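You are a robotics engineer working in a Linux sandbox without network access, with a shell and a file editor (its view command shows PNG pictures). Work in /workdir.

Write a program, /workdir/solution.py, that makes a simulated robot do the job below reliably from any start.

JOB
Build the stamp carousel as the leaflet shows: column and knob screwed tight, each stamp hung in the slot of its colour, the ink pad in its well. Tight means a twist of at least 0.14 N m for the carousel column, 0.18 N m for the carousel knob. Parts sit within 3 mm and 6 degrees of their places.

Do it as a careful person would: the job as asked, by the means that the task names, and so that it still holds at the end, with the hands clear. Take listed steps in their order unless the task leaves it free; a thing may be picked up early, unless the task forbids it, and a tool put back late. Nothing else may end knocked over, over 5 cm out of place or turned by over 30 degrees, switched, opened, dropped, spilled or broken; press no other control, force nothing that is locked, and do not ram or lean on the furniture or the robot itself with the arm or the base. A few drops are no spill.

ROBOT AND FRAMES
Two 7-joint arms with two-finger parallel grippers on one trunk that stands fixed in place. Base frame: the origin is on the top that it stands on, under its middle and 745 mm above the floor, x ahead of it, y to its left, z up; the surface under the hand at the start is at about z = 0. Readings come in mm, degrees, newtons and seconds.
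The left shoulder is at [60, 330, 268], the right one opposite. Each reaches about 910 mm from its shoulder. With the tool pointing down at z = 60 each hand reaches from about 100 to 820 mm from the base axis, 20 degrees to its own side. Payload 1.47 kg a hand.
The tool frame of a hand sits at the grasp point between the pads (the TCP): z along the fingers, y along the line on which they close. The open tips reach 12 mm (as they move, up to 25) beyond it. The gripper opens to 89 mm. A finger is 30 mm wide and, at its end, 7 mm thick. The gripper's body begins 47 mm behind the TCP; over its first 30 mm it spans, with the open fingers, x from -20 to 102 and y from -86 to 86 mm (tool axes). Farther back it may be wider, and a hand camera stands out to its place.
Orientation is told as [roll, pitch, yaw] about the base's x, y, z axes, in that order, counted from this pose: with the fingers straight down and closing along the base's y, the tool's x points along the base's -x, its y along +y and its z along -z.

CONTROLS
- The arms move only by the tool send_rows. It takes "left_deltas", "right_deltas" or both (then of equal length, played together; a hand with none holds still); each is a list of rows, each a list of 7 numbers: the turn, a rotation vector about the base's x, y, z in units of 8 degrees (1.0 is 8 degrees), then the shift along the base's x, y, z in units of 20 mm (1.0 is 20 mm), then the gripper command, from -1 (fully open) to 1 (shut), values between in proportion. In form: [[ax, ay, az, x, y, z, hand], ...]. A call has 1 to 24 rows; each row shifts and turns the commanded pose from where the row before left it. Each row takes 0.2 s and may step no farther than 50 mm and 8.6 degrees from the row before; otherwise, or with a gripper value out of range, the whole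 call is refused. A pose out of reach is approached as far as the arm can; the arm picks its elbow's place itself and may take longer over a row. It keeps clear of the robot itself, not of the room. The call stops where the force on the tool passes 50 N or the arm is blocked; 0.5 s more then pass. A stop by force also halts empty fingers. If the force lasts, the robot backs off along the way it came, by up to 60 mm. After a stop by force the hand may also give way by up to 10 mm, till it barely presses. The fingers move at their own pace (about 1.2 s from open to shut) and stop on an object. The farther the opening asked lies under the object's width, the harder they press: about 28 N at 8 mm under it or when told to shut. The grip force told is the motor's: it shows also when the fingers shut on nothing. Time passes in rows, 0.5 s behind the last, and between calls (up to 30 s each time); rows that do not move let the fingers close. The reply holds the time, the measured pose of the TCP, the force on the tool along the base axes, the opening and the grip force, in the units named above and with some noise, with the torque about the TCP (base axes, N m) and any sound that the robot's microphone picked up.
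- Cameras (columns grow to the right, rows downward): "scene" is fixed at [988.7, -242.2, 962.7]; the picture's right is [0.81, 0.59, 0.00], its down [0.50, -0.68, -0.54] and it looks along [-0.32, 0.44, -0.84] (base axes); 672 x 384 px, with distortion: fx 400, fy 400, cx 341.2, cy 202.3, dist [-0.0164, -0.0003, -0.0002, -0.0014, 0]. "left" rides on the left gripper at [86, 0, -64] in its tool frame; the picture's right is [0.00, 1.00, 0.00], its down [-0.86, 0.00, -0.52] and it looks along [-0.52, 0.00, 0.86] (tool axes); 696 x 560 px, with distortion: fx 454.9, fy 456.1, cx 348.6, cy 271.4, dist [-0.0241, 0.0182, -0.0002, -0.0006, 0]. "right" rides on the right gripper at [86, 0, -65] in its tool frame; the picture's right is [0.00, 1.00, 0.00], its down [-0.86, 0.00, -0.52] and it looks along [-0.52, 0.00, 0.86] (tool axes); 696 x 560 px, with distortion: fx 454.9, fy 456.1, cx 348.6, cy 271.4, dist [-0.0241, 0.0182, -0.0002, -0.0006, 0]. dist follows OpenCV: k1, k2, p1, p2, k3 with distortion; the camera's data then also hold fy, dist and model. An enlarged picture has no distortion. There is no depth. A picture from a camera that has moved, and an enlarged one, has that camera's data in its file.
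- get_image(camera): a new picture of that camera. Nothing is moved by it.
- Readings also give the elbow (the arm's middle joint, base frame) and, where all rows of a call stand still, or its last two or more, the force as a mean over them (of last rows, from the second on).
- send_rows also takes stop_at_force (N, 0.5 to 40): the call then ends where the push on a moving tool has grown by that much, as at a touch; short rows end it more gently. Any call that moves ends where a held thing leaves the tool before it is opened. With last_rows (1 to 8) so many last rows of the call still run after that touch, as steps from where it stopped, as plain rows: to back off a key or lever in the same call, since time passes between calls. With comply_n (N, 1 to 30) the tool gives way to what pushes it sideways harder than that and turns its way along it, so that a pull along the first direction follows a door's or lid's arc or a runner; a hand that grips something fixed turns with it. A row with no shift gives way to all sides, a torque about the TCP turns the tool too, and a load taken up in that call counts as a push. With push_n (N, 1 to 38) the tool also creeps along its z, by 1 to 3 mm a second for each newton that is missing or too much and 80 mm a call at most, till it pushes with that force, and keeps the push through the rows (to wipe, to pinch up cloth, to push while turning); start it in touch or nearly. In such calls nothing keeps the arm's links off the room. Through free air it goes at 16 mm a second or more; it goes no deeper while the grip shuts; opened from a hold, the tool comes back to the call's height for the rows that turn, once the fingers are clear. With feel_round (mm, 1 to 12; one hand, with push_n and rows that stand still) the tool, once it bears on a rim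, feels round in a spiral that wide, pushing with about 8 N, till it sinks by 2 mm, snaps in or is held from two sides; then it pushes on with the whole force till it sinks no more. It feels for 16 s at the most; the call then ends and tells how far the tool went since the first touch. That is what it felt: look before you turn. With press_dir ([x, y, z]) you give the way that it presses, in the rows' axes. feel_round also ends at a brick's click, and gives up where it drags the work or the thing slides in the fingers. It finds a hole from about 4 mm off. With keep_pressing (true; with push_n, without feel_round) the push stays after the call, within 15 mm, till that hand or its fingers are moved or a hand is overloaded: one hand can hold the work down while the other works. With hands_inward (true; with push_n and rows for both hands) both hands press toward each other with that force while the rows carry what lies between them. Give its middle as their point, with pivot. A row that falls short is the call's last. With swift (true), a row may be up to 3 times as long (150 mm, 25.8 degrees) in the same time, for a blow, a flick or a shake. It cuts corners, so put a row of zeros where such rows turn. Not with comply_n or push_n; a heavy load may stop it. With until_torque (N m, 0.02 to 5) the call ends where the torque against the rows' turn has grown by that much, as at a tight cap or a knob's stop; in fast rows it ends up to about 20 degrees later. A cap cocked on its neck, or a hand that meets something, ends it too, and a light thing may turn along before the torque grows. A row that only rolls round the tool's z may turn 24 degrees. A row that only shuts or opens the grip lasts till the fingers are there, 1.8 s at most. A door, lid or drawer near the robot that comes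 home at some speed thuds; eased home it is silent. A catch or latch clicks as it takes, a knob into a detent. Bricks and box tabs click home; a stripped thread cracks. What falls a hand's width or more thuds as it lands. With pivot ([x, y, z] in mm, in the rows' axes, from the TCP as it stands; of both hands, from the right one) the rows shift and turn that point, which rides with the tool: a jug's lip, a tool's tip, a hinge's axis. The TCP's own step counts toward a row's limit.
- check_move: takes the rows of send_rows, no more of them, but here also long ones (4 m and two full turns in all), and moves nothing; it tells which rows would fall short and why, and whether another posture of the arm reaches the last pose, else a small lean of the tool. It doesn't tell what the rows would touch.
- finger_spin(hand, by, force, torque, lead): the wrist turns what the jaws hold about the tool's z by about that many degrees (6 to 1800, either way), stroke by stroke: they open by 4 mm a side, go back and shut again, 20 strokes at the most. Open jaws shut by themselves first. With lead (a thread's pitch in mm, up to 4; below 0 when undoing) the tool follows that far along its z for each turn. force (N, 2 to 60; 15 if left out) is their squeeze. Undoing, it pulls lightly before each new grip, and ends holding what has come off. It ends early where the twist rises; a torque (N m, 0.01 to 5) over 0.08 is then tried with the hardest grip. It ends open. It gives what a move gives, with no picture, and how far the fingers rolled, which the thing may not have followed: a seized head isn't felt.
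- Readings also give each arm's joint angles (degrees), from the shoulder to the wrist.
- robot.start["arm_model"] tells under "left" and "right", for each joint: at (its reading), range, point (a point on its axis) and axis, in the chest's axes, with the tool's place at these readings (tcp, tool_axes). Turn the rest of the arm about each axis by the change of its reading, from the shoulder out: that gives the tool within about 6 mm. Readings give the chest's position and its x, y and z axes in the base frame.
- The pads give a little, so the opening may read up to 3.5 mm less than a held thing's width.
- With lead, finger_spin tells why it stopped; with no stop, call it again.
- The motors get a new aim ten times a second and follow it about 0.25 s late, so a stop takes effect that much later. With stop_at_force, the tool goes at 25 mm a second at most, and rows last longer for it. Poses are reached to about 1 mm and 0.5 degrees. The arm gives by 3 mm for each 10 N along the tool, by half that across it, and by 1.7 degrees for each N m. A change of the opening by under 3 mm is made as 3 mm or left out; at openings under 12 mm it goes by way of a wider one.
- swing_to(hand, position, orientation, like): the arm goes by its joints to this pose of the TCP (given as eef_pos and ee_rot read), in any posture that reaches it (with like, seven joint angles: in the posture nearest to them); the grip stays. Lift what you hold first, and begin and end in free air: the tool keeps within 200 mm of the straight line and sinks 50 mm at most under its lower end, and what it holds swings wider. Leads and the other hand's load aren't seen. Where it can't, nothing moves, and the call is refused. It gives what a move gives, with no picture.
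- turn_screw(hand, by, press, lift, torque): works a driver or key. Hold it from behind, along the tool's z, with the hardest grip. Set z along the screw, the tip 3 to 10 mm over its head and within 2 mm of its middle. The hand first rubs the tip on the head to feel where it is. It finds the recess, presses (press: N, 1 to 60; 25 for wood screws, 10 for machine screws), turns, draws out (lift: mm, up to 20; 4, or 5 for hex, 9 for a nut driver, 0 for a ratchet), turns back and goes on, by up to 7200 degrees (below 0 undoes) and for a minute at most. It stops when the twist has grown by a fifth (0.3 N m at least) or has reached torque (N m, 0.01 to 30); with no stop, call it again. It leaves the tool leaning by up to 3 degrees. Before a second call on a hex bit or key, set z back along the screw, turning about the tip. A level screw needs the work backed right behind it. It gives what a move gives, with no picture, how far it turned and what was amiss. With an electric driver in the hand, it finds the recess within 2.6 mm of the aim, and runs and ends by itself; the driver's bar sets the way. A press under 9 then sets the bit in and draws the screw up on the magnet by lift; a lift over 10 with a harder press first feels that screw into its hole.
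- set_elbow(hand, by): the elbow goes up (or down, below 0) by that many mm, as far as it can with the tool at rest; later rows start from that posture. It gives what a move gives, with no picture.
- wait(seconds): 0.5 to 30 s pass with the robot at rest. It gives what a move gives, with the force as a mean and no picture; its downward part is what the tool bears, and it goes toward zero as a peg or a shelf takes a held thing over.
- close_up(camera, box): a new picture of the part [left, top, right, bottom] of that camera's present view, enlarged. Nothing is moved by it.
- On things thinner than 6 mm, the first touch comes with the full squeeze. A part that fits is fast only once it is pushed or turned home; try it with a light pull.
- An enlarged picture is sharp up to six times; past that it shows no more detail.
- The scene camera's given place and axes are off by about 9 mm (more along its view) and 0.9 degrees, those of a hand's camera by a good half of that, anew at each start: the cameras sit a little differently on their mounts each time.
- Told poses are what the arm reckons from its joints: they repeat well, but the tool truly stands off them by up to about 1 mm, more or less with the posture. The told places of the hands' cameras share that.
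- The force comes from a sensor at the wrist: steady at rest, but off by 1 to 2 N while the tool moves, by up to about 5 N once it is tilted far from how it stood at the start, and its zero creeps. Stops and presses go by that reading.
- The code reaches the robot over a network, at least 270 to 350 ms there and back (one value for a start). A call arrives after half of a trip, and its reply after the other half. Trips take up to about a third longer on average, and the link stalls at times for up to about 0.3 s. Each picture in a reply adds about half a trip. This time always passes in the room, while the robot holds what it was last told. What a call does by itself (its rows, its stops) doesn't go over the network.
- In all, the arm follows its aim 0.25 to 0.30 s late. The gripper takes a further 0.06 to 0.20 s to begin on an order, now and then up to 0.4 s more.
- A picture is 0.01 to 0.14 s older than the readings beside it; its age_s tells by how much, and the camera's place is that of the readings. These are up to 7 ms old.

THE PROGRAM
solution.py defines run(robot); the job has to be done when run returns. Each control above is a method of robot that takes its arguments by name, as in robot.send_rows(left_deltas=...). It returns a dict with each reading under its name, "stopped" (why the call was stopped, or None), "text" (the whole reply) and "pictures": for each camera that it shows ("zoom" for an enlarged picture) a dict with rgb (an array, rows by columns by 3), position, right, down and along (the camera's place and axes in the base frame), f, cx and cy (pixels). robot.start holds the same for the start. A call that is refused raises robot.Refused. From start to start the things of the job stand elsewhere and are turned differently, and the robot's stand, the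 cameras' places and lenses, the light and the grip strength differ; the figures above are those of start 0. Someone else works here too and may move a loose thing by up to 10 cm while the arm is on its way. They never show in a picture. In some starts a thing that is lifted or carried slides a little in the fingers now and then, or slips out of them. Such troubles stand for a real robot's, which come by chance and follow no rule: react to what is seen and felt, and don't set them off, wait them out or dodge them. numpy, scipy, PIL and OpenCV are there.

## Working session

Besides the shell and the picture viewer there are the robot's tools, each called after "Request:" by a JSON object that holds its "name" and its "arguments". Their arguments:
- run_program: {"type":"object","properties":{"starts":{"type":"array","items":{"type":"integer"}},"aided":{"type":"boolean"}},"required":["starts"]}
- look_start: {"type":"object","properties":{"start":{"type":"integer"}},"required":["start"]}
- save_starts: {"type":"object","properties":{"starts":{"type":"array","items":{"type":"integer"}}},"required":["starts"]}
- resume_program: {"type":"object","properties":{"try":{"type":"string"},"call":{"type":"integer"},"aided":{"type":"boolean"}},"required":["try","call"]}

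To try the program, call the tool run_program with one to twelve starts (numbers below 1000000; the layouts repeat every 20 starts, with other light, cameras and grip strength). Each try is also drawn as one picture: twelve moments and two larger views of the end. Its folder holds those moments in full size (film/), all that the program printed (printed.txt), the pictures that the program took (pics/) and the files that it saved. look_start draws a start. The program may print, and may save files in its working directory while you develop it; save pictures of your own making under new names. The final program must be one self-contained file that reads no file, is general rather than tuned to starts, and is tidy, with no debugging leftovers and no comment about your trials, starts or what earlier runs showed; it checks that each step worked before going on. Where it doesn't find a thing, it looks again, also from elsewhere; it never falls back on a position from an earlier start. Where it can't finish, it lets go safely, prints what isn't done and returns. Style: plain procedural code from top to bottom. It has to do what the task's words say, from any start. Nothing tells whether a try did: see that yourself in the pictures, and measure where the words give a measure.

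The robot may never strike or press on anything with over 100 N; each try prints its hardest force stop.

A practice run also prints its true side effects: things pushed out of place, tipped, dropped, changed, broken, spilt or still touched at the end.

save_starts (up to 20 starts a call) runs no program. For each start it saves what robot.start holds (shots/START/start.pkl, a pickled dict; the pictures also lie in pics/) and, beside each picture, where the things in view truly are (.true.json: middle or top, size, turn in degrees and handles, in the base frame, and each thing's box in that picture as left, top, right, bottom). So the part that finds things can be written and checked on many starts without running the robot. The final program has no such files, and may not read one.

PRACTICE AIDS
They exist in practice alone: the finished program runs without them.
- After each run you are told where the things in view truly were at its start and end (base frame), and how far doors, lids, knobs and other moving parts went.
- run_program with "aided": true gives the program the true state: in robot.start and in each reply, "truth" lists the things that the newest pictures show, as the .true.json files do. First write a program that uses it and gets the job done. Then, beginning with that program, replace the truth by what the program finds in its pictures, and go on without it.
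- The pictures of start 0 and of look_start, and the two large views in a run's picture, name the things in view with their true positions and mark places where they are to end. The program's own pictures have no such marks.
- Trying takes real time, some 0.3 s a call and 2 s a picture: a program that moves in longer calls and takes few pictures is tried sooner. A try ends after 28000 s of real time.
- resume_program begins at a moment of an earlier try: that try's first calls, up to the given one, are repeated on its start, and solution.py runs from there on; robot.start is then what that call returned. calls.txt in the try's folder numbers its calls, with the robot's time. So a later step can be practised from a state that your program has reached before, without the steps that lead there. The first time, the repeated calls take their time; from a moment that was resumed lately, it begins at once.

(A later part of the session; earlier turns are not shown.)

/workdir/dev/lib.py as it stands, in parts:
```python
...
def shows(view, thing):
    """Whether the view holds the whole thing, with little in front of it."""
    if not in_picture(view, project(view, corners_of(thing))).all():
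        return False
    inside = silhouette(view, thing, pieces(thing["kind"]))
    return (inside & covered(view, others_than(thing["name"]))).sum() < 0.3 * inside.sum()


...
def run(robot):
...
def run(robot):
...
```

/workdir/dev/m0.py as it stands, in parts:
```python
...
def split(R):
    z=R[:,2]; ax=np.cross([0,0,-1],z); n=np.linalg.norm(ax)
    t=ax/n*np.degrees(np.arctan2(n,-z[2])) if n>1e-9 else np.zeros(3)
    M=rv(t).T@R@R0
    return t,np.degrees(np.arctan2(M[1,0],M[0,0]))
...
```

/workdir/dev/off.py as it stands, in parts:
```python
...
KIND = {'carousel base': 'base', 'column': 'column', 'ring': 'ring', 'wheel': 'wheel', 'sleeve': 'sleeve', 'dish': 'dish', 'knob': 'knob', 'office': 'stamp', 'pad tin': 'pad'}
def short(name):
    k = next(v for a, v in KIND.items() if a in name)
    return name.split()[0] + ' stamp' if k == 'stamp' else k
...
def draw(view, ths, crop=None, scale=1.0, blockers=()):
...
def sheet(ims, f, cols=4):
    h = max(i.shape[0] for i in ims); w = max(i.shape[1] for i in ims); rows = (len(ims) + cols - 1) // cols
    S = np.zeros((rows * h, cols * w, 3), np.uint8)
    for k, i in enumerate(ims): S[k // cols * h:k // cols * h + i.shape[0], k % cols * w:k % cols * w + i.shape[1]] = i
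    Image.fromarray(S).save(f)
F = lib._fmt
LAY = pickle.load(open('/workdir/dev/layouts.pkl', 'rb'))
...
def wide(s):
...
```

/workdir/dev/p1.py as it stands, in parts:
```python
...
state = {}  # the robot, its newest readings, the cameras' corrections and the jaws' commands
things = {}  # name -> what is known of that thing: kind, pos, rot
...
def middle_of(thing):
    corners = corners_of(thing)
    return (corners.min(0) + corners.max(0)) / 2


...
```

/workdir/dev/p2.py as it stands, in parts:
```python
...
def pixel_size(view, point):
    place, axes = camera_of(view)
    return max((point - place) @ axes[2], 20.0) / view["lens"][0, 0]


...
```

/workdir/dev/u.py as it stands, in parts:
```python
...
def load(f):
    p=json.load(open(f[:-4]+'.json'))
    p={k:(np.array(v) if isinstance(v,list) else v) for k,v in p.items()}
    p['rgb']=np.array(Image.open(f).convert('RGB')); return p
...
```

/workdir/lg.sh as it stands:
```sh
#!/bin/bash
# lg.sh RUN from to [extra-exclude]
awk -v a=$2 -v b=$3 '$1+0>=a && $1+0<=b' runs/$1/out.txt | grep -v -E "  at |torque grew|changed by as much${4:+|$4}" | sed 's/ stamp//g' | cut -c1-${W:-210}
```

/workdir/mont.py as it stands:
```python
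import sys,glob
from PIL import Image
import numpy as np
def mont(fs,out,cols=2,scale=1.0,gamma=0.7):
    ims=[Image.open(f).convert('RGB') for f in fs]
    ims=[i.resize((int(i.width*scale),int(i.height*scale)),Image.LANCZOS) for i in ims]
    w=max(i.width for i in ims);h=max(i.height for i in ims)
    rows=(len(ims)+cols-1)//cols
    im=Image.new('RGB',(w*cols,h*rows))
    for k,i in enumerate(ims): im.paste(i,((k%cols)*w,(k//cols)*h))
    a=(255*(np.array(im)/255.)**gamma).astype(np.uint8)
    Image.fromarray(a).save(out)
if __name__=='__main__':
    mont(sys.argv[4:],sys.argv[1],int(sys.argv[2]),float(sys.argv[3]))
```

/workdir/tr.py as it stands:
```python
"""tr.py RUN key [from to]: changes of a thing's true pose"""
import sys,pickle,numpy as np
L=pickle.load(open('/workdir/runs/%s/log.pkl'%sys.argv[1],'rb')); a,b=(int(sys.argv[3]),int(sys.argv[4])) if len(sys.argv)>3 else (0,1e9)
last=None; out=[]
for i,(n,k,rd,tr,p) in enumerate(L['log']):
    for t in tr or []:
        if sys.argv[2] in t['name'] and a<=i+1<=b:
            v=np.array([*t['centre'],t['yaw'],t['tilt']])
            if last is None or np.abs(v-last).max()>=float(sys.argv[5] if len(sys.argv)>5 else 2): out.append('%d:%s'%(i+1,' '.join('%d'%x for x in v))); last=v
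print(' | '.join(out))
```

```bash
cd /workdir && ./lg.sh 020_start7 34 640 'found|stroke' | cut -c1-180 | grep -v "upper arm leant" | head -90
```

```text
36 98s seen <column [434.4 20.4 9.5] t0.6>-70 y-1.9> 0.83 was <column [435.1 20.8 8.4] t0.5>-87 y-2.2> E[-0.4 -0.2 2.0] t0 y0.0
39 106s gripped column 0.00 11.50 25.90
43 113s base <base [535.6 252.6 0.0] t0.0>-12 y-131.6> 1.00 [-0.3 -0.6 0.0]
44 113s held <column [0.1 -0.2 87.8] t179.6>106 y-73.1> 0.87 was <column [-0.2 -0.1 87.8] t179.9>146 y-73.1> E[-0.1 -0.7 1.0] t1 y63.0
46 119s lowered 6.21 1.71 [0.8 -0.4 -2.0] E[0.1 -0.8 1.2] t0 y63.0
50 124s in place? <column [565.3 286.8 24.0] t0.6>-25 y-131.6> 0.79 0.75 1.07 [-0.5 -0.1 6.0] E[-0.2 -0.5 0.5] t0 y63.0
191 378s twists [0.0 19.1 15.2 14.1 11.8 17.1] rest -0.03 -0.02 T[566.0, 287.0, 78.0] y70.0 t0
193 380s in place? <column [564.7 288.0 19.6] t0.9>-37 y-131.5> 0.72 0.75 1.55 [-1.0 1.1 1.6] E[-0.6 0.5 1.1] t0 y70.0
193 380s plan ring direct left [0 8 30 3] 0 2.14 [590.3 20.3 44.0] [90.00 [-0.0 0.1 0.0]]
196 385s seen <ring [589.4 20.8 17.3] t0.1>-2 y0.8> 1.14 was <ring [590.2 20.3 18.2] t0.1>8 y0.6> E[-0.6 0.8 0.3] t0 y0.0
199 393s gripped ring 0.00 30.00 25.70
203 400s held <ring [0.2 -0.0 26.6] t179.5>-12 y-90.7> 0.99 was <ring [0.2 0.8 27.1] t179.9>4 y-90.7> E[-0.8 0.3 0.3] t0 y78.0
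203 400s column <column [565.4 286.8 18.0] t0.1>-73 y-131.6> 0.86 [-0.4 -0.1 -50.0]
206 408s lowered 57.10 52.60 [0.0 -0.5 -0.1] E[-1.0 0.1 0.6] t10 y78.0
207 418s    >> send_rows the left tool went since the first touch: [-0.6, -0.6, -47.3] | stopped in row 4 (left hand): it sank and bears again, or is held from two sides; the comma
208 419s lowered 4.91 0.41 [-0.1 0.0 0.4] E[-0.3 0.6 0.4] t0 y78.0
212 424s in place? <ring [565.9 286.6 69.3] t0.8>-7 y-131.6> 1.00 0.74 1.37 [0.1 -0.3 1.3] E[-0.1 0.6 1.3] t0 y78.0
212 424s plan wheel direct left [6 28 24 8] 0 2.49 [503.1 -152.6 41.6] [105.00 [-0.4 0.2 0.0]]
215 430s seen <wheel [502.4 -152.5 8.2] t0.4>102 y175.2> 1.12 was <wheel [503.0 -152.8 7.7] t0.4>65 y175.1> E[-0.6 0.6 0.2] t0 y175.0
218 438s gripped wheel 0.00 22.50 25.80
219 439s    >> send_rows stopped in row 3 (left hand): the held thing left the tool; the commanded pose is now the measured one
219 439s TROUBLE the wheel slipped out of the fingers
224 454s plan wheel direct left [6 28 24 8] 0 2.60 [503.3 -153.0 41.4] [90.00 [0.5 -0.2 0.0]]
228 464s seen <wheel [502.7 -152.7 8.2] t0.3>88 y173.2> 1.15 was <wheel [503.4 -152.7 7.5] t0.6>-112 y173.1> E[-0.3 0.4 0.2] t0 y173.0
231 472s gripped wheel 0.00 23.50 25.00
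234 476s    >> set_elbow left hand out of reach, approached as far as the arm can: row 1
236 481s held <wheel [-0.2 0.3 34.5] t179.5>-22 y97.0> 0.72 was <wheel [-0.1 0.6 35.1] t179.7>-38 y96.8> E[-0.4 -0.2 0.7] t0 y-132.0
239 492s lowered 5.67 1.17 [-0.3 -0.3 0.5] E[-0.3 -0.3 1.2] t0 y-132.0
243 496s in place? <wheel [565.7 287.0 76.3] t0.1>152 y-131.6> 0.85 0.88 0.31 [-0.1 0.1 0.3] E[-0.4 0.0 0.3] t0 y-132.0
243 496s plan sleeve direct left [0 16 20 5] 20 4.52 [702.9 -12.2 30.1] [-180.00 [-0.0 -20.1 0.0]]
246 501s seen <sleeve [708.6 -12.6 -0.0] t0.1>-178 y0.3> 0.91 was <sleeve [709.8 -12.3 0.3] t0.1>170 y0.2> E[-1.5 -0.6 -0.0] t0 y157.0
249 509s gripped sleeve 0.00 18.50 25.50
251 511s    >> send_rows stopped in row 1 (left hand): the held thing left the tool; the commanded pose is now the measured one
251 511s TROUBLE the sleeve slipped out of the fingers
255 519s plan sleeve direct left [0 16 20 5] 20 5.35 [702.8 -18.6 21.2] [-179.95 [-0.3 -20.0 0.0]]
258 523s seen <sleeve [707.9 -18.7 -14.3] t0.3>79 y0.3> 0.16 was <sleeve [709.7 -18.7 -8.7] t0.3>90 y0.2> E[-1.1 -3.6 -14.3] t0 y155.0
260 528s plan sleeve relay right [0 16 20 5] 15 4.02 [701.6 -9.5 33.8] [-171.99 [2.1 -14.9 0.0]]
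263 550s doubt <sleeve [713.9 -7.8 15.3] t92.4>-172 y50.0> [<sleeve [716.4 -7.8 20.0] t104.2>-165 y15.9> 0.20] E[-3.0 6.1 7.0] t0 y155.0
264 550s seen <sleeve [708.4 -14.5 0.5] t0.2>117 y0.4> 0.89 was <sleeve [713.9 -7.8 15.3] t92.4>-172 y50.0> E[-0.6 0.5 0.5] t0 y155.0
264 550s plan sleeve direct left [0 16 20 5] 20 4.36 [701.5 -14.4 30.3] [-179.96 [-0.2 -20.1 0.0]]
268 560s seen <sleeve [707.8 -15.0 -0.2] t0.1>144 y0.5> 0.91 was <sleeve [708.4 -14.5 0.5] t0.2>117 y0.4> E[-1.2 -0.0 -0.2] t0 y155.0
271 568s gripped sleeve 0.00 18.50 26.10
275 575s held <sleeve [-3.8 0.2 29.1] t159.5>0 y-0.9> 0.93 was <sleeve [-4.1 0.1 29.9] t159.6>1 y-0.8> E[-0.8 -0.4 0.2] t0 y-155.0
275 575s column <column [565.7 286.5 18.0] t0.0>38 y-131.6> 0.71 [0.0 -0.4 -86.0]
277 583s lowered 5.78 1.28 [-0.3 -0.1 0.6] E[-0.3 -1.2 1.3] t0 y-155.0
281 588s in place? <sleeve [565.8 285.8 105.0] t0.3>58 y-131.6> 0.95 0.37 1.49 [0.1 -1.1 1.0] E[-0.2 -1.2 1.0] t0 y-155.0
281 588s plan dish relay right [0 14 58 4] 0 1.92 [644.2 -207.0 29.5] [89.99 [10.0 -0.1 0.0]]
285 598s seen <dish [644.3 -203.1 6.5] t9.8>-89 y0.9> 0.92 was <dish [644.2 -202.7 5.2] t10.0>-91 y0.4> E[0.3 -0.3 1.4] t10 y-4.0
288 607s gripped dish 0.00 58.00 25.20
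290 610s rest <dish [544.0 -30.0 0.0] t0.0>-13 y90.8> 3.68 [180.00 [-0.1 -0.2 0.0]]
292 615s held <dish [-0.4 -0.7 25.1] t179.5>48 y-90.8> 0.93 was <dish [-0.3 -0.2 24.7] t179.8>13 y-90.8> E[0.6 1.0 1.3] t1 y86.0
294 620s touch 16.10 <dish [544.8 -30.6 9.3] t0.1>79 y90.9> [0.2 0.3 0.9]
297 625s plan dish direct left [0 14 58 4] 0 0.63 [544.8 -30.6 33.9] [90.00 [-0.1 0.0 0.0]]
301 634s seen <dish [544.0 -30.9 9.3] t0.1>-25 y93.0> 0.99 was <dish [544.8 -30.6 9.3] t0.1>79 y90.9> E[-1.0 0.1 1.3] t0 y86.0
304 642s gripped dish 0.00 58.00 25.10
308 650s held <dish [0.8 0.2 25.9] t179.8>-174 y176.8> 0.89 was <dish [0.5 0.5 26.2] t179.8>-102 y176.8> E[0.0 -0.4 1.5] t0 y165.0
308 650s column <column [565.6 286.7 18.0] t0.0>-42 y-131.6> 0.88 [-0.1 -0.2 -103.0]
311 657s lowered 6.26 1.76 [-0.7 -0.3 0.6] E[-0.6 -0.3 1.8] t0 y165.0
315 662s in place? <dish [566.5 286.8 122.6] t0.2>-167 y-131.6> 0.97 0.84 1.79 [0.7 -0.1 1.6] E[-0.5 -0.2 1.6] t0 y165.0
315 662s plan knob direct left [20 31 27.40 8.50] 12 0.82 [629.8 -71.9 49.2] [150.02 [-6.2 -10.2 0.0]]
318 666s seen <knob [630.4 -73.2 6.1] t0.2>71 y0.1> 1.15 was <knob [632.7 -73.7 7.7] t0.2>47 y-0.0> E[-1.6 0.8 -1.9] t0 y0.0
321 674s gripped knob 0.00 27.50 26.20
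325 681s held <knob [-4.3 0.2 39.4] t169.0>-1 y-30.5> 0.92 was <knob [-5.5 0.1 40.7] t167.9>-1 y-30.5> E[-0.7 0.2 -0.5] t0 y18.0
325 681s column <column [565.5 286.9 18.0] t0.0>77 y-131.6> 0.77 [-0.3 -0.0 -107.0]
327 686s lowered 4.22 -0.28 [-0.9 -0.1 0.4] E[-1.0 -0.2 -0.3] t0 y18.0
331 691s in place? <knob [564.8 286.5 128.9] t1.9>143 y-131.7> 0.97 0.93 0.97 [-0.9 -0.3 3.9] E[-1.6 -0.1 -2.1] t0 y18.0
420 852s    >> send_rows left hand out of reach, approached as far as the arm can: row 8 (row 8: joint 7 at its end (1 is at the shoulder); short by 0.0 mm and 13.0 degrees) | the 
452 893s    >> send_rows left hand out of reach, approached as far as the arm can: row 3 (row 3: joint 7 at its end (1 is at the shoulder); short by 0.0 mm and 8.0 degrees) | the l
475 936s    >> send_rows stopped in row 2 (left hand): the held thing left the tool; the commanded pose is now the measured one
490 967s TROUBLE the knob does not get snug
493 972s    >> set_elbow left hand out of reach, approached as far as the arm can: row 1
495 977s in place? <knob [565.5 286.2 122.8] t2.8>157 y-131.6> 0.98 0.92 2.35 [-0.3 -0.6 -2.2] E[-1.2 -0.5 -2.3] t0 y-5.0
530 1029s    >> send_rows left hand out of reach, approached as far as the arm can: row 7 (row 7: joint 7 at its end (1 is at the shoulder); short by 0.0 mm and 15.0 degrees) | the
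554 1063s    >> send_rows left hand out of reach, approached as far as the arm can: row 7 (row 7: joint 7 at its end (1 is at the shoulder); short by 0.0 mm and 4.0 degrees) | the 
617 1194s    >> send_rows stopped in row 1 (left hand): the held thing left the tool; the commanded pose is now the measured one
```

```bash
cd /workdir && ./lg.sh 020_start15 1130 1440 'found|stroke| held | seen |gripped|set_elbow' | cut -c1-170; grep twists runs/020_start7/out.txt | cut -c1-200
```

```text
1131 2001s wheel <wheel [632.4 269.2 76.1] t0.9>-91 y-93.1> 0.78 E[-0.6 -0.0 0.1] t0 y42.0
1133 2006s slid 0.00 <teal [689.8 266.5 54.5] t0.4>-24 y-8.7> <teal [690.3 266.1 43.1] t0.0>0 y-3.1>
1135 2010s hung 0.00 <teal [686.4 248.8 42.6] t0.3>-29 y-27.1> <teal [686.3 248.0 43.1] t0.0>0 y-21.5> [0.6 -0.3 1.4]
1139 2015s in place? <teal [686.1 249.1 43.3] t0.0>-156 y-21.5> 0.97 0.89 1.19 [-0.2 1.2 0.2] E[0.1 -0.9 0.3] t0 y-127.0
1139 2015s plan yellow direct left [38 59 22 7.50] 0 0.02 [512.9 663.1 74.4] [-90.00 [-1.1 0.0 0.0]]
1150 2038s wheel <wheel [632.2 269.3 76.1] t0.9>-106 y-109.9> 1.00 E[0.1 -0.9 0.1] t0 y25.0
1153 2043s wheel <wheel [632.2 269.3 76.1] t0.9>-106 y-109.9> 0.00 E[0.1 -0.9 0.1] t0 y25.0
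1153 2043s TROUBLE the wheel is not where it was
1154 2047s rest <yellow [550.0 626.0 0.0] t0.0>-24 y0.9> 3.47 [-100.00 [-0.5 -1.1 0.0]]
1158 2057s touch 15.00 <yellow [550.1 626.3 8.2] t0.2>134 y0.9> [0.3 -0.5 1.0]
1169 2077s in place? <yellow [612.8 217.0 43.3] t0.3>122 y-110.0> 0.22 0.00 2.60 [0.4 2.3 1.1] E[63.7 -409.9 35.3] t0 y-155.0
1171 2081s in place? <yellow [613.5 215.1 42.2] t1.6>35 y-110.0> 0.21 0.00 1.15 [1.1 0.5 -0.0] E[65.2 -411.4 34.2] t0 y-155.0
1174 2089s in place? <yellow [612.4 215.6 42.3] t1.2>-82 y-110.0> 0.12 0.00 0.97 [-0.1 1.0 0.0] E[63.5 -412.0 34.2] t0 y-155.0
1174 2089s plan yellow direct left [38 59 22 7.50] 0 0.02 [550.0 626.5 74.2] [-105.00 [-0.1 -0.1 0.0]]
1177 2097s doubt <green [666.5 467.7 7.7] t0.3>-80 y12.2> [<green [666.5 467.7 7.7] t0.3>-80 y12.2> 0.00] E[0.6 -0.5 -0.3] t0 y110.0
1185 2112s wheel <wheel [632.0 269.2 76.1] t0.9>-105 y-109.9> 1.00 E[-0.0 -1.0 0.1] t0 y25.0
1188 2117s wheel <wheel [632.0 269.2 76.1] t0.9>-105 y-109.9> 0.00 E[-0.0 -1.0 0.1] t0 y25.0
1188 2117s TROUBLE the wheel is not where it was
1189 2120s rest <yellow [546.0 470.0 0.0] t0.0>-78 y-53.8> 3.84 [-160.00 [-0.8 -0.2 0.0]]
1193 2130s touch 15.10 <yellow [546.2 469.3 8.1] t0.4>116 y-53.7> [0.4 -0.6 0.5]
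1208 2163s in place? <yellow [613.0 217.9 43.7] t1.6>-121 y-109.7> 0.16 0.00 3.61 [1.0 3.1 1.5] E[66.6 -252.8 35.7] t0 y151.0
1210 2168s in place? <yellow [612.8 214.9 41.8] t0.7>-15 y-109.8> 0.14 0.00 0.83 [0.7 0.1 -0.4] E[67.2 -255.2 33.8] t0 y151.0
1213 2175s in place? <yellow [611.9 215.7 41.9] t1.5>-53 y-109.8> 0.10 0.00 0.97 [-0.2 0.9 -0.3] E[66.3 -254.9 33.9] t0 y151.0
1213 2175s plan yellow direct left [38 59 22 7.50] 0 0.02 [545.9 469.7 74.1] [165.00 [-0.4 -0.2 0.0]]
1223 2196s wheel <wheel [632.0 269.2 76.1] t0.8>-108 y-109.8> 1.00 E[-0.1 -1.0 0.1] t0 y25.0
1226 2200s wheel <wheel [632.0 269.2 76.1] t0.8>-108 y-109.8> 0.00 E[-0.1 -1.0 0.1] t0 y25.0
1226 2200s TROUBLE the wheel is not where it was
1227 2204s rest <yellow [480.0 -126.0 0.0] t0.0>-136 y-77.7> 3.87 [140.00 [-0.5 0.5 0.0]]
1231 2214s touch 15.70 <yellow [481.0 -125.5 8.3] t0.5>-134 y-77.9> [0.4 -0.3 0.7]
1242 2234s in place? <yellow [611.5 215.8 42.9] t1.2>133 y-110.0> 0.17 0.00 1.63 [-1.1 1.0 0.7] E[130.1 341.3 34.9] t0 y125.0
1244 2238s in place? <yellow [613.7 215.6 42.0] t1.4>36 y-109.9> 0.17 0.00 1.36 [1.1 0.8 -0.3] E[133.3 341.0 34.0] t0 y125.0
1247 2246s in place? <yellow [612.5 215.5 42.2] t1.0>-68 y-109.9> 0.12 0.00 0.71 [-0.1 0.7 -0.1] E[131.7 340.0 34.2] t0 y125.0
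1247 2246s plan yellow direct left [38 59 22 7.50] 0 0.03 [480.6 -125.9 74.3] [105.00 [0.4 -0.4 0.0]]
1258 2268s wheel <wheel [631.9 269.2 76.1] t0.8>-103 y-110.0> 1.00 E[-0.1 -0.9 0.1] t0 y25.0
1261 2272s wheel <wheel [631.9 269.2 76.1] t0.8>-103 y-110.0> 0.00 E[-0.1 -0.9 0.1] t0 y25.0
1261 2272s TROUBLE the wheel is not where it was
1262 2276s rest <yellow [542.0 -4.0 0.0] t0.0>117 y-44.4> 3.96 [140.00 [0.5 0.2 -0.0]]
1266 2286s touch 15.50 <yellow [541.8 -4.2 8.3] t0.5>59 y-44.4> [0.1 0.0 1.2]
1281 2318s in place? <yellow [612.1 215.3 42.3] t0.5>79 y-109.8> 0.17 0.00 0.69 [0.0 0.7 0.0] E[70.1 219.6 34.3] t0 y160.0
1283 2323s in place? <yellow [612.4 214.7 42.4] t0.2>42 y-109.8> 0.14 0.00 0.35 [0.3 0.0 0.1] E[70.5 218.8 34.4] t0 y160.0
1286 2330s in place? <yellow [612.8 215.4 42.2] t1.0>-140 y-109.8> 0.09 0.00 1.08 [0.7 0.8 -0.2] E[70.4 219.1 34.1] t0 y160.0
1286 2330s plan yellow direct left [38 59 22 7.50] 0 0.03 [542.1 -3.7 74.3] [120.00 [-0.4 0.3 0.0]]
1296 2350s wheel <wheel [632.1 269.4 76.1] t0.8>-107 y-109.8> 1.00 E[0.0 -0.8 0.1] t0 y25.0
1299 2354s wheel <wheel [632.1 269.4 76.1] t0.8>-107 y-109.8> 0.00 E[0.0 -0.8 0.1] t0 y25.0
1299 2354s TROUBLE the wheel is not where it was
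1300 2358s rest <yellow [526.0 -40.0 0.0] t0.0>91 y-22.7> 4.05 [140.00 [0.4 0.0 -0.0]]
1304 2368s touch 15.30 <yellow [525.5 -39.5 8.2] t0.2>-66 y-22.7> [0.3 -0.1 1.0]
1319 2400s in place? <yellow [612.0 215.6 42.5] t0.6>107 y-109.8> 0.16 0.00 0.87 [-0.3 0.8 0.2] E[85.9 254.8 34.5] t0 y-180.0
1321 2405s in place? <yellow [613.1 215.3 42.0] t0.9>41 y-109.8> 0.14 0.00 1.01 [0.8 0.6 -0.3] E[87.5 254.7 34.0] t0 y-180.0
1324 2412s in place? <yellow [612.3 215.1 42.5] t0.2>-100 y-109.8> 0.11 0.00 0.41 [-0.0 0.4 0.2] E[86.3 254.1 34.5] t0 y-180.0
1324 2412s plan yellow direct left [38 59 22 7.50] 0 0.00 [525.6 -39.7 74.2] [120.00 [0.2 0.1 -0.0]]
1334 2432s wheel <wheel [632.1 269.3 76.1] t0.8>-108 y-109.8> 1.00 E[0.0 -0.9 0.1] t0 y25.0
1337 2437s wheel <wheel [632.1 269.3 76.1] t0.8>-108 y-109.8> 0.00 E[0.0 -0.9 0.1] t0 y25.0
1337 2437s TROUBLE the wheel is not where it was
1347 2460s plan blue direct left [38 59 22 7.50] 0 0.02 [585.7 557.1 74.1] [-105.00 [-0.9 0.2 0.0]]
1357 2478s wheel <wheel [632.3 269.1 76.1] t0.8>-96 y-109.7> 0.45 E[0.3 -1.1 0.1] t0 y25.0
1360 2482s wheel <wheel [631.5 269.3 76.1] t0.5>-110 y-109.9> 0.81 E[-0.5 -0.8 0.1] t0 y25.0
1362 2488s slid 0.00 <blue [683.6 294.6 54.2] t0.3>-16 y-61.6> <blue [684.0 293.9 43.5] t0.0>0 y25.1>
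1363 2490s hung 0.00 <blue [683.6 294.7 42.8] t0.3>-16 y-61.5> <blue [684.0 293.9 43.5] t0.0>0 y25.1> [0.9 -0.3 1.4]
1367 2496s in place? <blue [683.6 294.6 43.3] t0.2>-13 y25.1> 0.97 0.90 0.80 [-0.4 0.7 -0.1] E[-0.3 -0.4 0.3] t0 y100.0
1367 2496s plan green direct left [38 59 22 7.50] 0 0.01 [667.1 468.8 73.3] [-135.00 [-0.5 0.3 0.0]]
1377 2516s wheel <wheel [631.7 269.4 76.1] t0.4>-91 y-110.1> 0.58 E[-0.3 -0.7 0.1] t0 y25.0
1380 2520s wheel <wheel [631.5 270.0 76.2] t0.3>-178 y-110.2> 0.78 E[-0.6 0.0 0.2] t0 y25.0
1382 2526s slid 0.00 <green [655.9 217.9 53.9] t0.4>115 y-110.1> <green [655.9 217.4 43.3] t0.0>0 y-65.2>
1383 2528s hung 0.00 <green [656.3 218.0 43.0] t0.3>116 y-110.1> <green [655.9 217.4 43.3] t0.0>0 y-65.2> [0.4 -0.2 0.6]
1387 2532s in place? <green [656.1 218.3 43.6] t0.4>-25 y-65.1> 0.92 0.88 0.98 [0.2 0.9 0.3] E[0.3 -0.8 0.6] t0 y-1.0
1387 2532s plan purple direct left [38 59 22 7.50] 12 0.77 [711.3 556.0 65.8] [-120.01 [10.5 -6.0 0.0]]
1400 2561s wheel <wheel [631.9 269.3 76.1] t0.2>156 y-109.9> 0.93 E[-0.1 -0.7 0.1] t0 y25.0
1403 2566s wheel <wheel [631.6 269.5 76.1] t0.2>125 y-109.9> 0.97 E[-0.4 -0.5 0.1] t0 y25.0
1405 2571s slid 0.00 <purple [650.7 323.5 54.8] t0.2>-21 y-177.4> <purple [651.3 324.0 43.0] t0.0>0 y70.1>
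1406 2573s hung 0.00 <purple [651.2 323.3 42.6] t0.1>-23 y-177.5> <purple [651.3 324.0 43.0] t0.0>0 y70.1> [1.1 2.6 0.8]
1410 2577s in place? <purple [650.6 322.4 43.0] t0.5>-2 y70.1> 1.00 0.68 1.75 [-0.7 -1.6 -0.1] E[-0.1 0.4 -0.0] t1 y-131.0
1410 2577s plan red direct left [38 59 22 7.50] 12 1.22 [708.5 614.4 65.9] [-150.00 [6.0 -10.3 0.0]]
1422 2602s wheel <wheel [632.1 269.0 76.1] t0.1>103 y-109.6> 0.98 E[0.1 0.1 0.1] t1 y26.0
1425 2606s wheel <wheel [632.0 268.6 76.1] t0.2>80 y-109.6> 1.00 E[0.0 -0.3 0.1] t1 y26.0
1427 2612s slid 0.00 <red [578.0 289.4 53.7] t0.3>-29 y-50.6> <red [577.4 288.1 43.1] t0.0>0 y160.4>
1428 2614s hung 0.74 <red [578.3 288.4 42.9] t0.2>101 y-50.5> <red [577.4 288.1 43.1] t0.0>0 y160.4> [0.7 -0.9 0.6]
1432 2619s in place? <red [578.5 289.5 43.7] t0.1>29 y160.4> 0.99 0.91 1.90 [1.1 1.4 0.6] E[-0.4 -0.5 0.7] t0 y-170.0
1432 2619s plan orange direct left [38 59 22 7.50] 12 2.58 [697.5 692.1 65.8] [-150.02 [6.1 -10.3 0.0]]
191 378s twists [0.0 19.1 15.2 14.1 11.8 17.1] rest -0.03 -0.02 T[566.0, 287.0, 78.0] y70.0 t0
900 1705s twists [0.0 0.9 1.4 0.5 2.4 1.4 1.7 1.6 2.1] rest 0.02 0.03 T[566.0, 287.0, 141.0] y-5.0 t0
```

```bash
cd /workdir && cat > pic.py <<'E'
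"""pic.py RUN out cols scale calls...: montage of the pictures taken in these calls"""
import sys,pickle,glob,os,subprocess
d='/workdir/runs/'+sys.argv[1]; L=pickle.load(open(d+'/log.pkl','rb'))
files=[f for f in sorted(glob.glob(d+'/pics/*.png'),key=lambda f:int(os.path.basename(f).split('_')[0])) if not os.path.basename(f).startswith('000')]
m={}
for i,(n,k,rd,tr,p) in enumerate(L['log']):
    if n in('get_image','close_up') and files: m[i+1]=files.pop(0)
subprocess.run(['python3','/workdir/mont.py',*sys.argv[2:5],*[m[min(m,key=lambda c:abs(c-int(a)))] for a in sys.argv[5:]]])
E
ls runs/020_start15/pics | wc -l; python3 pic.py 020_start15 v/a.png 3 0.6 1150 1153 1357 1360 1400 1403
```

```text
582
```

View /workdir/v/a.png

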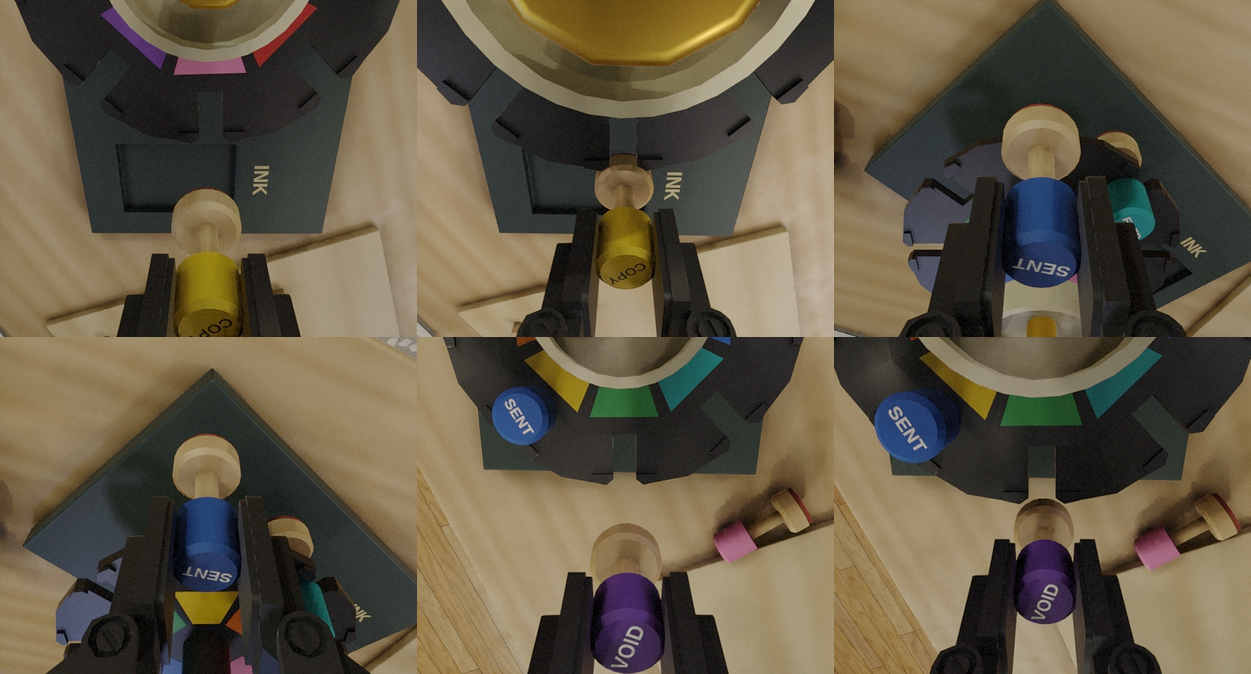

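```bash
cd /workdir && ./lg.sh 020_start15 1450 1520 'found|stroke|set_elbow' | cut -c1-200; tail -1 runs/020_start15/out.txt;  tail -1 runs/020_start7/out.txt; cat > /tmp/e.py <<'E'
import pickle,numpy as np
L=pickle.load(open('runs/020_start15/log.pkl','rb'))['log']
d=[];f=[]
for a,b in zip(L,L[1:]):
    if b[0] in('close_up','get_image'): continue
    if b[0]=='send_rows' and 'left_deltas' in b[1] and not np.any(np.array(b[1]['left_deltas'])[:,:6]) and 'push_n' not in b[1]:
        d.append(np.array(b[2]['left_moment']))
d=np.array(d); print(len(d),np.median(np.abs(d),0), np.percentile(np.abs(d),90,axis=0))
for i in range(236,246): print(i+1,L[i][0],len(L[i][1].get('left_deltas',[])),L[i][2]['left_moment'],L[i][2]['left_wrist_force'],L[i][2]['left_opening'],L[i][2]['left_grip_force'])
L=pickle.load(open('runs/020_start7/log.pkl','rb'))['log']
for i in range(181,191): print(i+1,L[i][0],len(L[i][1].get('left_deltas',[])),L[i][2]['left_moment'],L[i][2]['left_wrist_force'],L[i][2]['left_opening'],L[i][2]['left_grip_force'],[t['yaw'] for t in L[i][3] if 'column' in t['name']])
E
python3 /tmp/e.py
```

```text
1450 2653s hung 0.00 <orange [578.2 246.6 42.6] t0.2>15 y-6.7> <orange [578.5 246.3 42.6] t0.0>0 y-156.9> [0.8 0.1 2.5]
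1454 2657s in place? <orange [578.2 247.2 43.9] t0.4>13 y-156.9> 1.00 0.96 1.53 [-0.3 0.8 1.3] E[-0.6 -0.8 0.9] t0 y-120.0
1454 2657s plan pad relay left [10 20 51 3] 0 2.93 [408.3 580.2 44.2] [178.39 [-0.3 -0.2 0.0]]
1457 2664s seen <pad [407.9 579.7 8.8] t0.1>-11 y-91.7> 1.23 was <pad [408.4 580.0 9.3] t0.4>122 y-91.6> E[-0.1 -0.3 0.8] t0 y-92.0
1460 2672s gripped pad 0.00 50.70 26.90
1462 2675s rest <pad [514.0 -76.0 0.0] t0.0>88 y-129.9> 5.52 [140.00 [0.4 -0.0 0.0]]
1465 2682s held <pad [-0.7 0.3 36.0] t179.7>-72 y90.1> 0.97 was <pad [-0.4 0.5 36.1] t179.6>-128 y89.9> E[-1.1 0.1 0.8] t0 y-130.0
1467 2688s touch 16.20 <pad [513.9 -76.3 8.9] t0.3>-18 y-130.3> [0.4 -0.1 0.2]
1470 2692s plan pad direct left [10 20 77 3] 0 0.84 [514.0 -76.3 37.5] [49.75 [0.1 0.3 -0.0]]
1473 2696s seen <pad [514.8 -76.0 8.8] t0.1>88 y-130.3> 1.18 was <pad [513.9 -76.3 8.9] t0.3>-18 y-130.3> E[-0.2 0.0 0.8] t0 y-130.0
1476 2704s gripped pad 0.00 76.80 26.90
1481 2712s base <base [616.0 227.6 0.0] t0.0>38 y-111.5> 0.91 [-0.0 0.2 0.0]
1482 2712s held <pad [-0.6 -0.9 29.1] t176.5>2 y0.3> 0.99 was <pad [-0.6 -0.3 29.8] t179.9>29 y0.3> E[0.1 0.0 1.0] t4 y-111.0
1484 2714s base <base [615.9 228.2 0.0] t0.0>44 y-111.4> 0.94 [-0.1 0.8 0.0]
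1485 2714s held <pad [-2.2 0.2 28.5] t172.1>0 y0.2> 0.94 was <pad [-0.6 -0.9 29.1] t176.5>2 y0.3> E[0.4 -0.0 1.6] t5 y-111.0
1487 2716s base <base [615.6 228.0 0.0] t0.0>34 y-111.4> 0.93 [-0.4 0.6 0.0]
1488 2716s held <pad [-4.5 0.9 26.0] t161.6>-1 y0.3> 0.94 was <pad [-2.2 0.2 28.5] t172.1>0 y0.2> E[-0.5 0.3 1.3] t10 y-112.0
1489 2718s TROUBLE the pad does not line up with its place
1490 2722s rest <pad [514.0 -76.0 0.0] t0.0>-99 y-100.3> 6.42 [80.00 [-18.1 3.0 0.0]]
1492 2725s held <pad [-7.6 -0.3 20.5] t145.7>-1 y0.7> 0.79 was <pad [-4.5 0.9 26.0] t161.6>-1 y0.3> E[0.5 0.2 0.7] t16 y-100.0
1492 2725s rest <pad [514.0 -76.0 0.0] t0.0>21 y19.7> 8.47 [-160.00 [12.4 -31.9 0.0]]
1495 2733s held <pad [-6.6 -0.2 20.4] t145.8>-0 y0.1> 0.90 was <pad [-7.6 -0.3 20.5] t145.7>-1 y0.7> E[-0.3 -0.9 1.1] t1 y20.0
1497 2738s touch 16.80 <pad [514.1 -75.1 9.9] t0.5>-85 y20.1> [0.7 0.6 0.8]
1502 2746s in place? <pad [562.5 157.3 8.7] t0.6>-36 y-111.4> 0.46 0.00 5.35 [-3.9 1.7 -3.3] E[47.6 232.2 0.7] t0 y20.0
1504 2750s in place? <pad [564.7 153.3 10.1] t1.2>-2 y-112.0> 0.37 0.00 3.44 [-1.7 -2.3 -1.9] E[49.9 228.3 2.1] t0 y20.0
1507 2758s in place? <pad [567.0 158.6 8.6] t1.1>159 y-112.1> 0.38 0.00 4.56 [0.5 3.0 -3.4] E[51.8 233.6 0.6] t0 y20.0
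1507 2758s plan pad direct left [10 20 77 3] 0 0.82 [514.1 -75.3 38.5] [-159.94 [0.5 0.0 -0.0]]
1510 2764s seen <pad [514.5 -75.4 8.6] t0.3>-176 y20.0> 1.23 was <pad [514.1 -75.1 9.9] t0.5>-85 y20.1> E[-0.5 -0.4 0.6] t0 y20.0
1513 2772s gripped pad 0.00 76.80 27.60
1518 2782s base <base [615.7 228.0 0.0] t0.0>36 y-111.4> 0.86 [-0.4 0.6 0.0]
1519 2782s held <pad [0.3 -0.1 28.9] t179.4>56 y0.1> 0.94 was <pad [0.3 0.5 30.4] t179.7>138 y0.2> E[-0.5 0.1 1.9] t0 y-111.0
1729 3507s real 4489.90 cpu 95.93
1232 2296s real 3467.80 cpu 51.43
419 [0.08 0.05 0.02] [0.16 0.12 0.09]
237 send_rows 12 [0.03, -0.01, 0.0] [-0.1, -0.3, 0.1] 35.1 0.1
238 send_rows 2 [0.03, 0.03, 0.03] [0.2, -0.4, 0.4] 35.1 0.1
239 send_rows 15 [-0.02, 0.04, 0.03] [0.2, -0.2, 0.5] 35.1 0.0
240 send_rows 3 [-0.02, 0.02, 0.02] [0.1, -0.2, 0.5] 35.1 0.0
241 send_rows 1 [0.01, 0.07, 0.04] [-2.7, -0.2, 1.3] 21.7 27.8
242 send_rows 3 [-0.01, -0.03, 0.19] [-0.5, -0.4, 0.8] 21.7 27.8
243 send_rows 3 [0.01, 0.02, 0.27] [-2.4, -1.0, 0.2] 21.7 27.5
244 send_rows 1 [0.0, -0.01, 0.0] [0.0, 0.1, -0.1] 35.9 0.1
245 send_rows 3 [0.0, -0.01, 0.01] [0.0, 0.0, -0.1] 35.9 0.0
246 send_rows 5 [0.01, 0.0, 0.0] [-0.1, -0.2, 0.2] 35.9 0.1
182 send_rows 15 [-0.12, 0.01, -0.02] [0.1, 0.8, -0.3] 35.2 0.0 [74.0]
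183 send_rows 3 [-0.1, 0.01, -0.03] [0.2, 0.7, -0.3] 35.2 0.1 [74.0]
184 send_rows 1 [-0.13, -0.02, -0.04] [-1.3, -0.8, 0.3] 22.0 25.6 [74.0]
185 send_rows 3 [-0.11, 0.02, 0.16] [1.5, -1.8, -0.4] 22.0 26.2 [72.0]
186 send_rows 3 [-0.14, 0.01, 0.12] [0.1, 0.2, -0.2] 22.0 26.0 [71.0]
187 send_rows 3 [-0.08, 0.0, 0.11] [0.1, 0.7, -0.2] 22.0 26.2 [71.0]
188 send_rows 3 [-0.07, -0.04, 0.09] [0.6, 0.4, -0.2] 21.5 25.8 [71.0]
189 send_rows 3 [-0.12, 0.02, 0.14] [0.0, 1.3, -0.2] 21.5 26.0 [71.0]
190 send_rows 1 [-0.13, -0.02, -0.01] [0.0, 0.8, -0.4] 35.2 0.0 [70.0]
191 send_rows 3 [-0.13, 0.0, -0.02] [0.2, 0.8, -0.4] 35.2 0.0 [70.0]
```

```bash
cd /workdir && grep -h -i "finger_spin" runs/01[0-7]*/out.txt | cut -c1-330 | head -14; grep -h finger_spin runs/01[0-7]*/calls.txt | cut -c1-160 | head -14
```

```text
32 118s    >> finger_spin fingers rolled: 1080.0 | strokes: 7
34 173s    >> finger_spin fingers rolled: 448.0 | strokes: 6 | stopped: the twist at the wrist rose to the torque asked for
52 214s    >> finger_spin fingers rolled: 90.0 | strokes: 2
54 223s    >> finger_spin fingers rolled: 90.0 | strokes: 2
56 245s    >> finger_spin fingers rolled: 90.0 | strokes: 2
36 188s    >> finger_spin fingers rolled: 21.0 | strokes: 2 | stopped: the twist at the wrist rose to the torque asked for
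37 196s    >> finger_spin fingers rolled: 60.0 | strokes: 1
205 530s    >> finger_spin fingers rolled: 0.0 | strokes: 0 | stopped: the jaws are shut, and hold nothing
205 569s    >> finger_spin fingers rolled: 720.0 | strokes: 5
207 630s    >> finger_spin fingers rolled: 720.0 | strokes: 6
209 683s    >> finger_spin fingers rolled: 720.0 | strokes: 6
32 117.7 s finger_spin
34 173.1 s finger_spin
32 117.7 s finger_spin
34 173.1 s finger_spin
32 117.7 s finger_spin
34 173.1 s finger_spin
52 214.0 s finger_spin
54 222.7 s finger_spin
56 245.3 s finger_spin
32 117.7 s finger_spin
34 173.1 s finger_spin
36 187.5 s finger_spin
37 195.5 s finger_spin
32 117.7 s finger_spin
```

```bash
cd /workdir
cat > /tmp/e.py <<'E'
import sys; sys.path.insert(0,'dev')
from off import *
V=wide(10); T,G=pickle.load(open('/workdir/dev/found10.pkl','rb')); things.update(T); state['ground']=G
ims=[]
for n in ('green stamp','yellow stamp'):
    th=things[n]; print(F(th))
    for v in sorted([v for v in V if shows(v,th)],key=lambda v:pixel_size(v,th['pos']))[:2]: ims.append(draw(v,[th],(middle_of(th),110,420)))
sheet(ims,'v/a.png',4)
for s in range(20):
    print(s,' '.join('%s(%d,%d,t%d)'%(short(t['name'])[:3],*t['centre'][:2],t['tilt']) for t in (LAY[s].values() if isinstance(LAY[s],dict) else LAY[s]) if any(k in t['name'] for k in KIND) and (t['tilt']>3 or t['centre'][0]<380)))
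E
python3 /tmp/e.py
```

```text
<green stamp [374.5 483.1 16.8] t92.9>-173 y16.1>
<yellow stamp [383.0 542.3 11.6] t46.4>180 y167.3>
0 tea(754,565,t94)
1 blu(558,732,t94) pin(744,573,t94)
2 yel(749,525,t94) pur(603,726,t94) dis(701,-114,t12)
3 ora(629,722,t94) tea(474,731,t94) whe(482,-195,t6)
4 blu(745,481,t94) kno(684,-242,t180)
5 ora(539,735,t94) yel(744,570,t94) whe(492,-186,t6) dis(709,-149,t10)
6 red(750,477,t94)
7 dis(644,-204,t10)
8 pur(733,504,t94) pin(528,746,t94) pad(718,633,t7)
9 dis(713,-196,t9) pad(506,698,t7)
10 yel(362,543,t47) gre(345,480,t94) tea(749,553,t94) dis(707,-152,t10) pad(507,686,t9)
11 ora(749,573,t94) pad(669,705,t10)
12 yel(458,728,t94) whe(556,-195,t5)
13 pur(362,627,t47) pin(752,628,t94) whe(488,-194,t6) kno(747,-171,t180)
14 ora(651,737,t94)
15 
16 ora(747,530,t94) gre(737,465,t94) pin(750,647,t94) dis(618,-201,t10) pad(487,695,t7)
17 gre(745,568,t94) dis(666,-191,t14)
18 yel(748,467,t94)
19 
```

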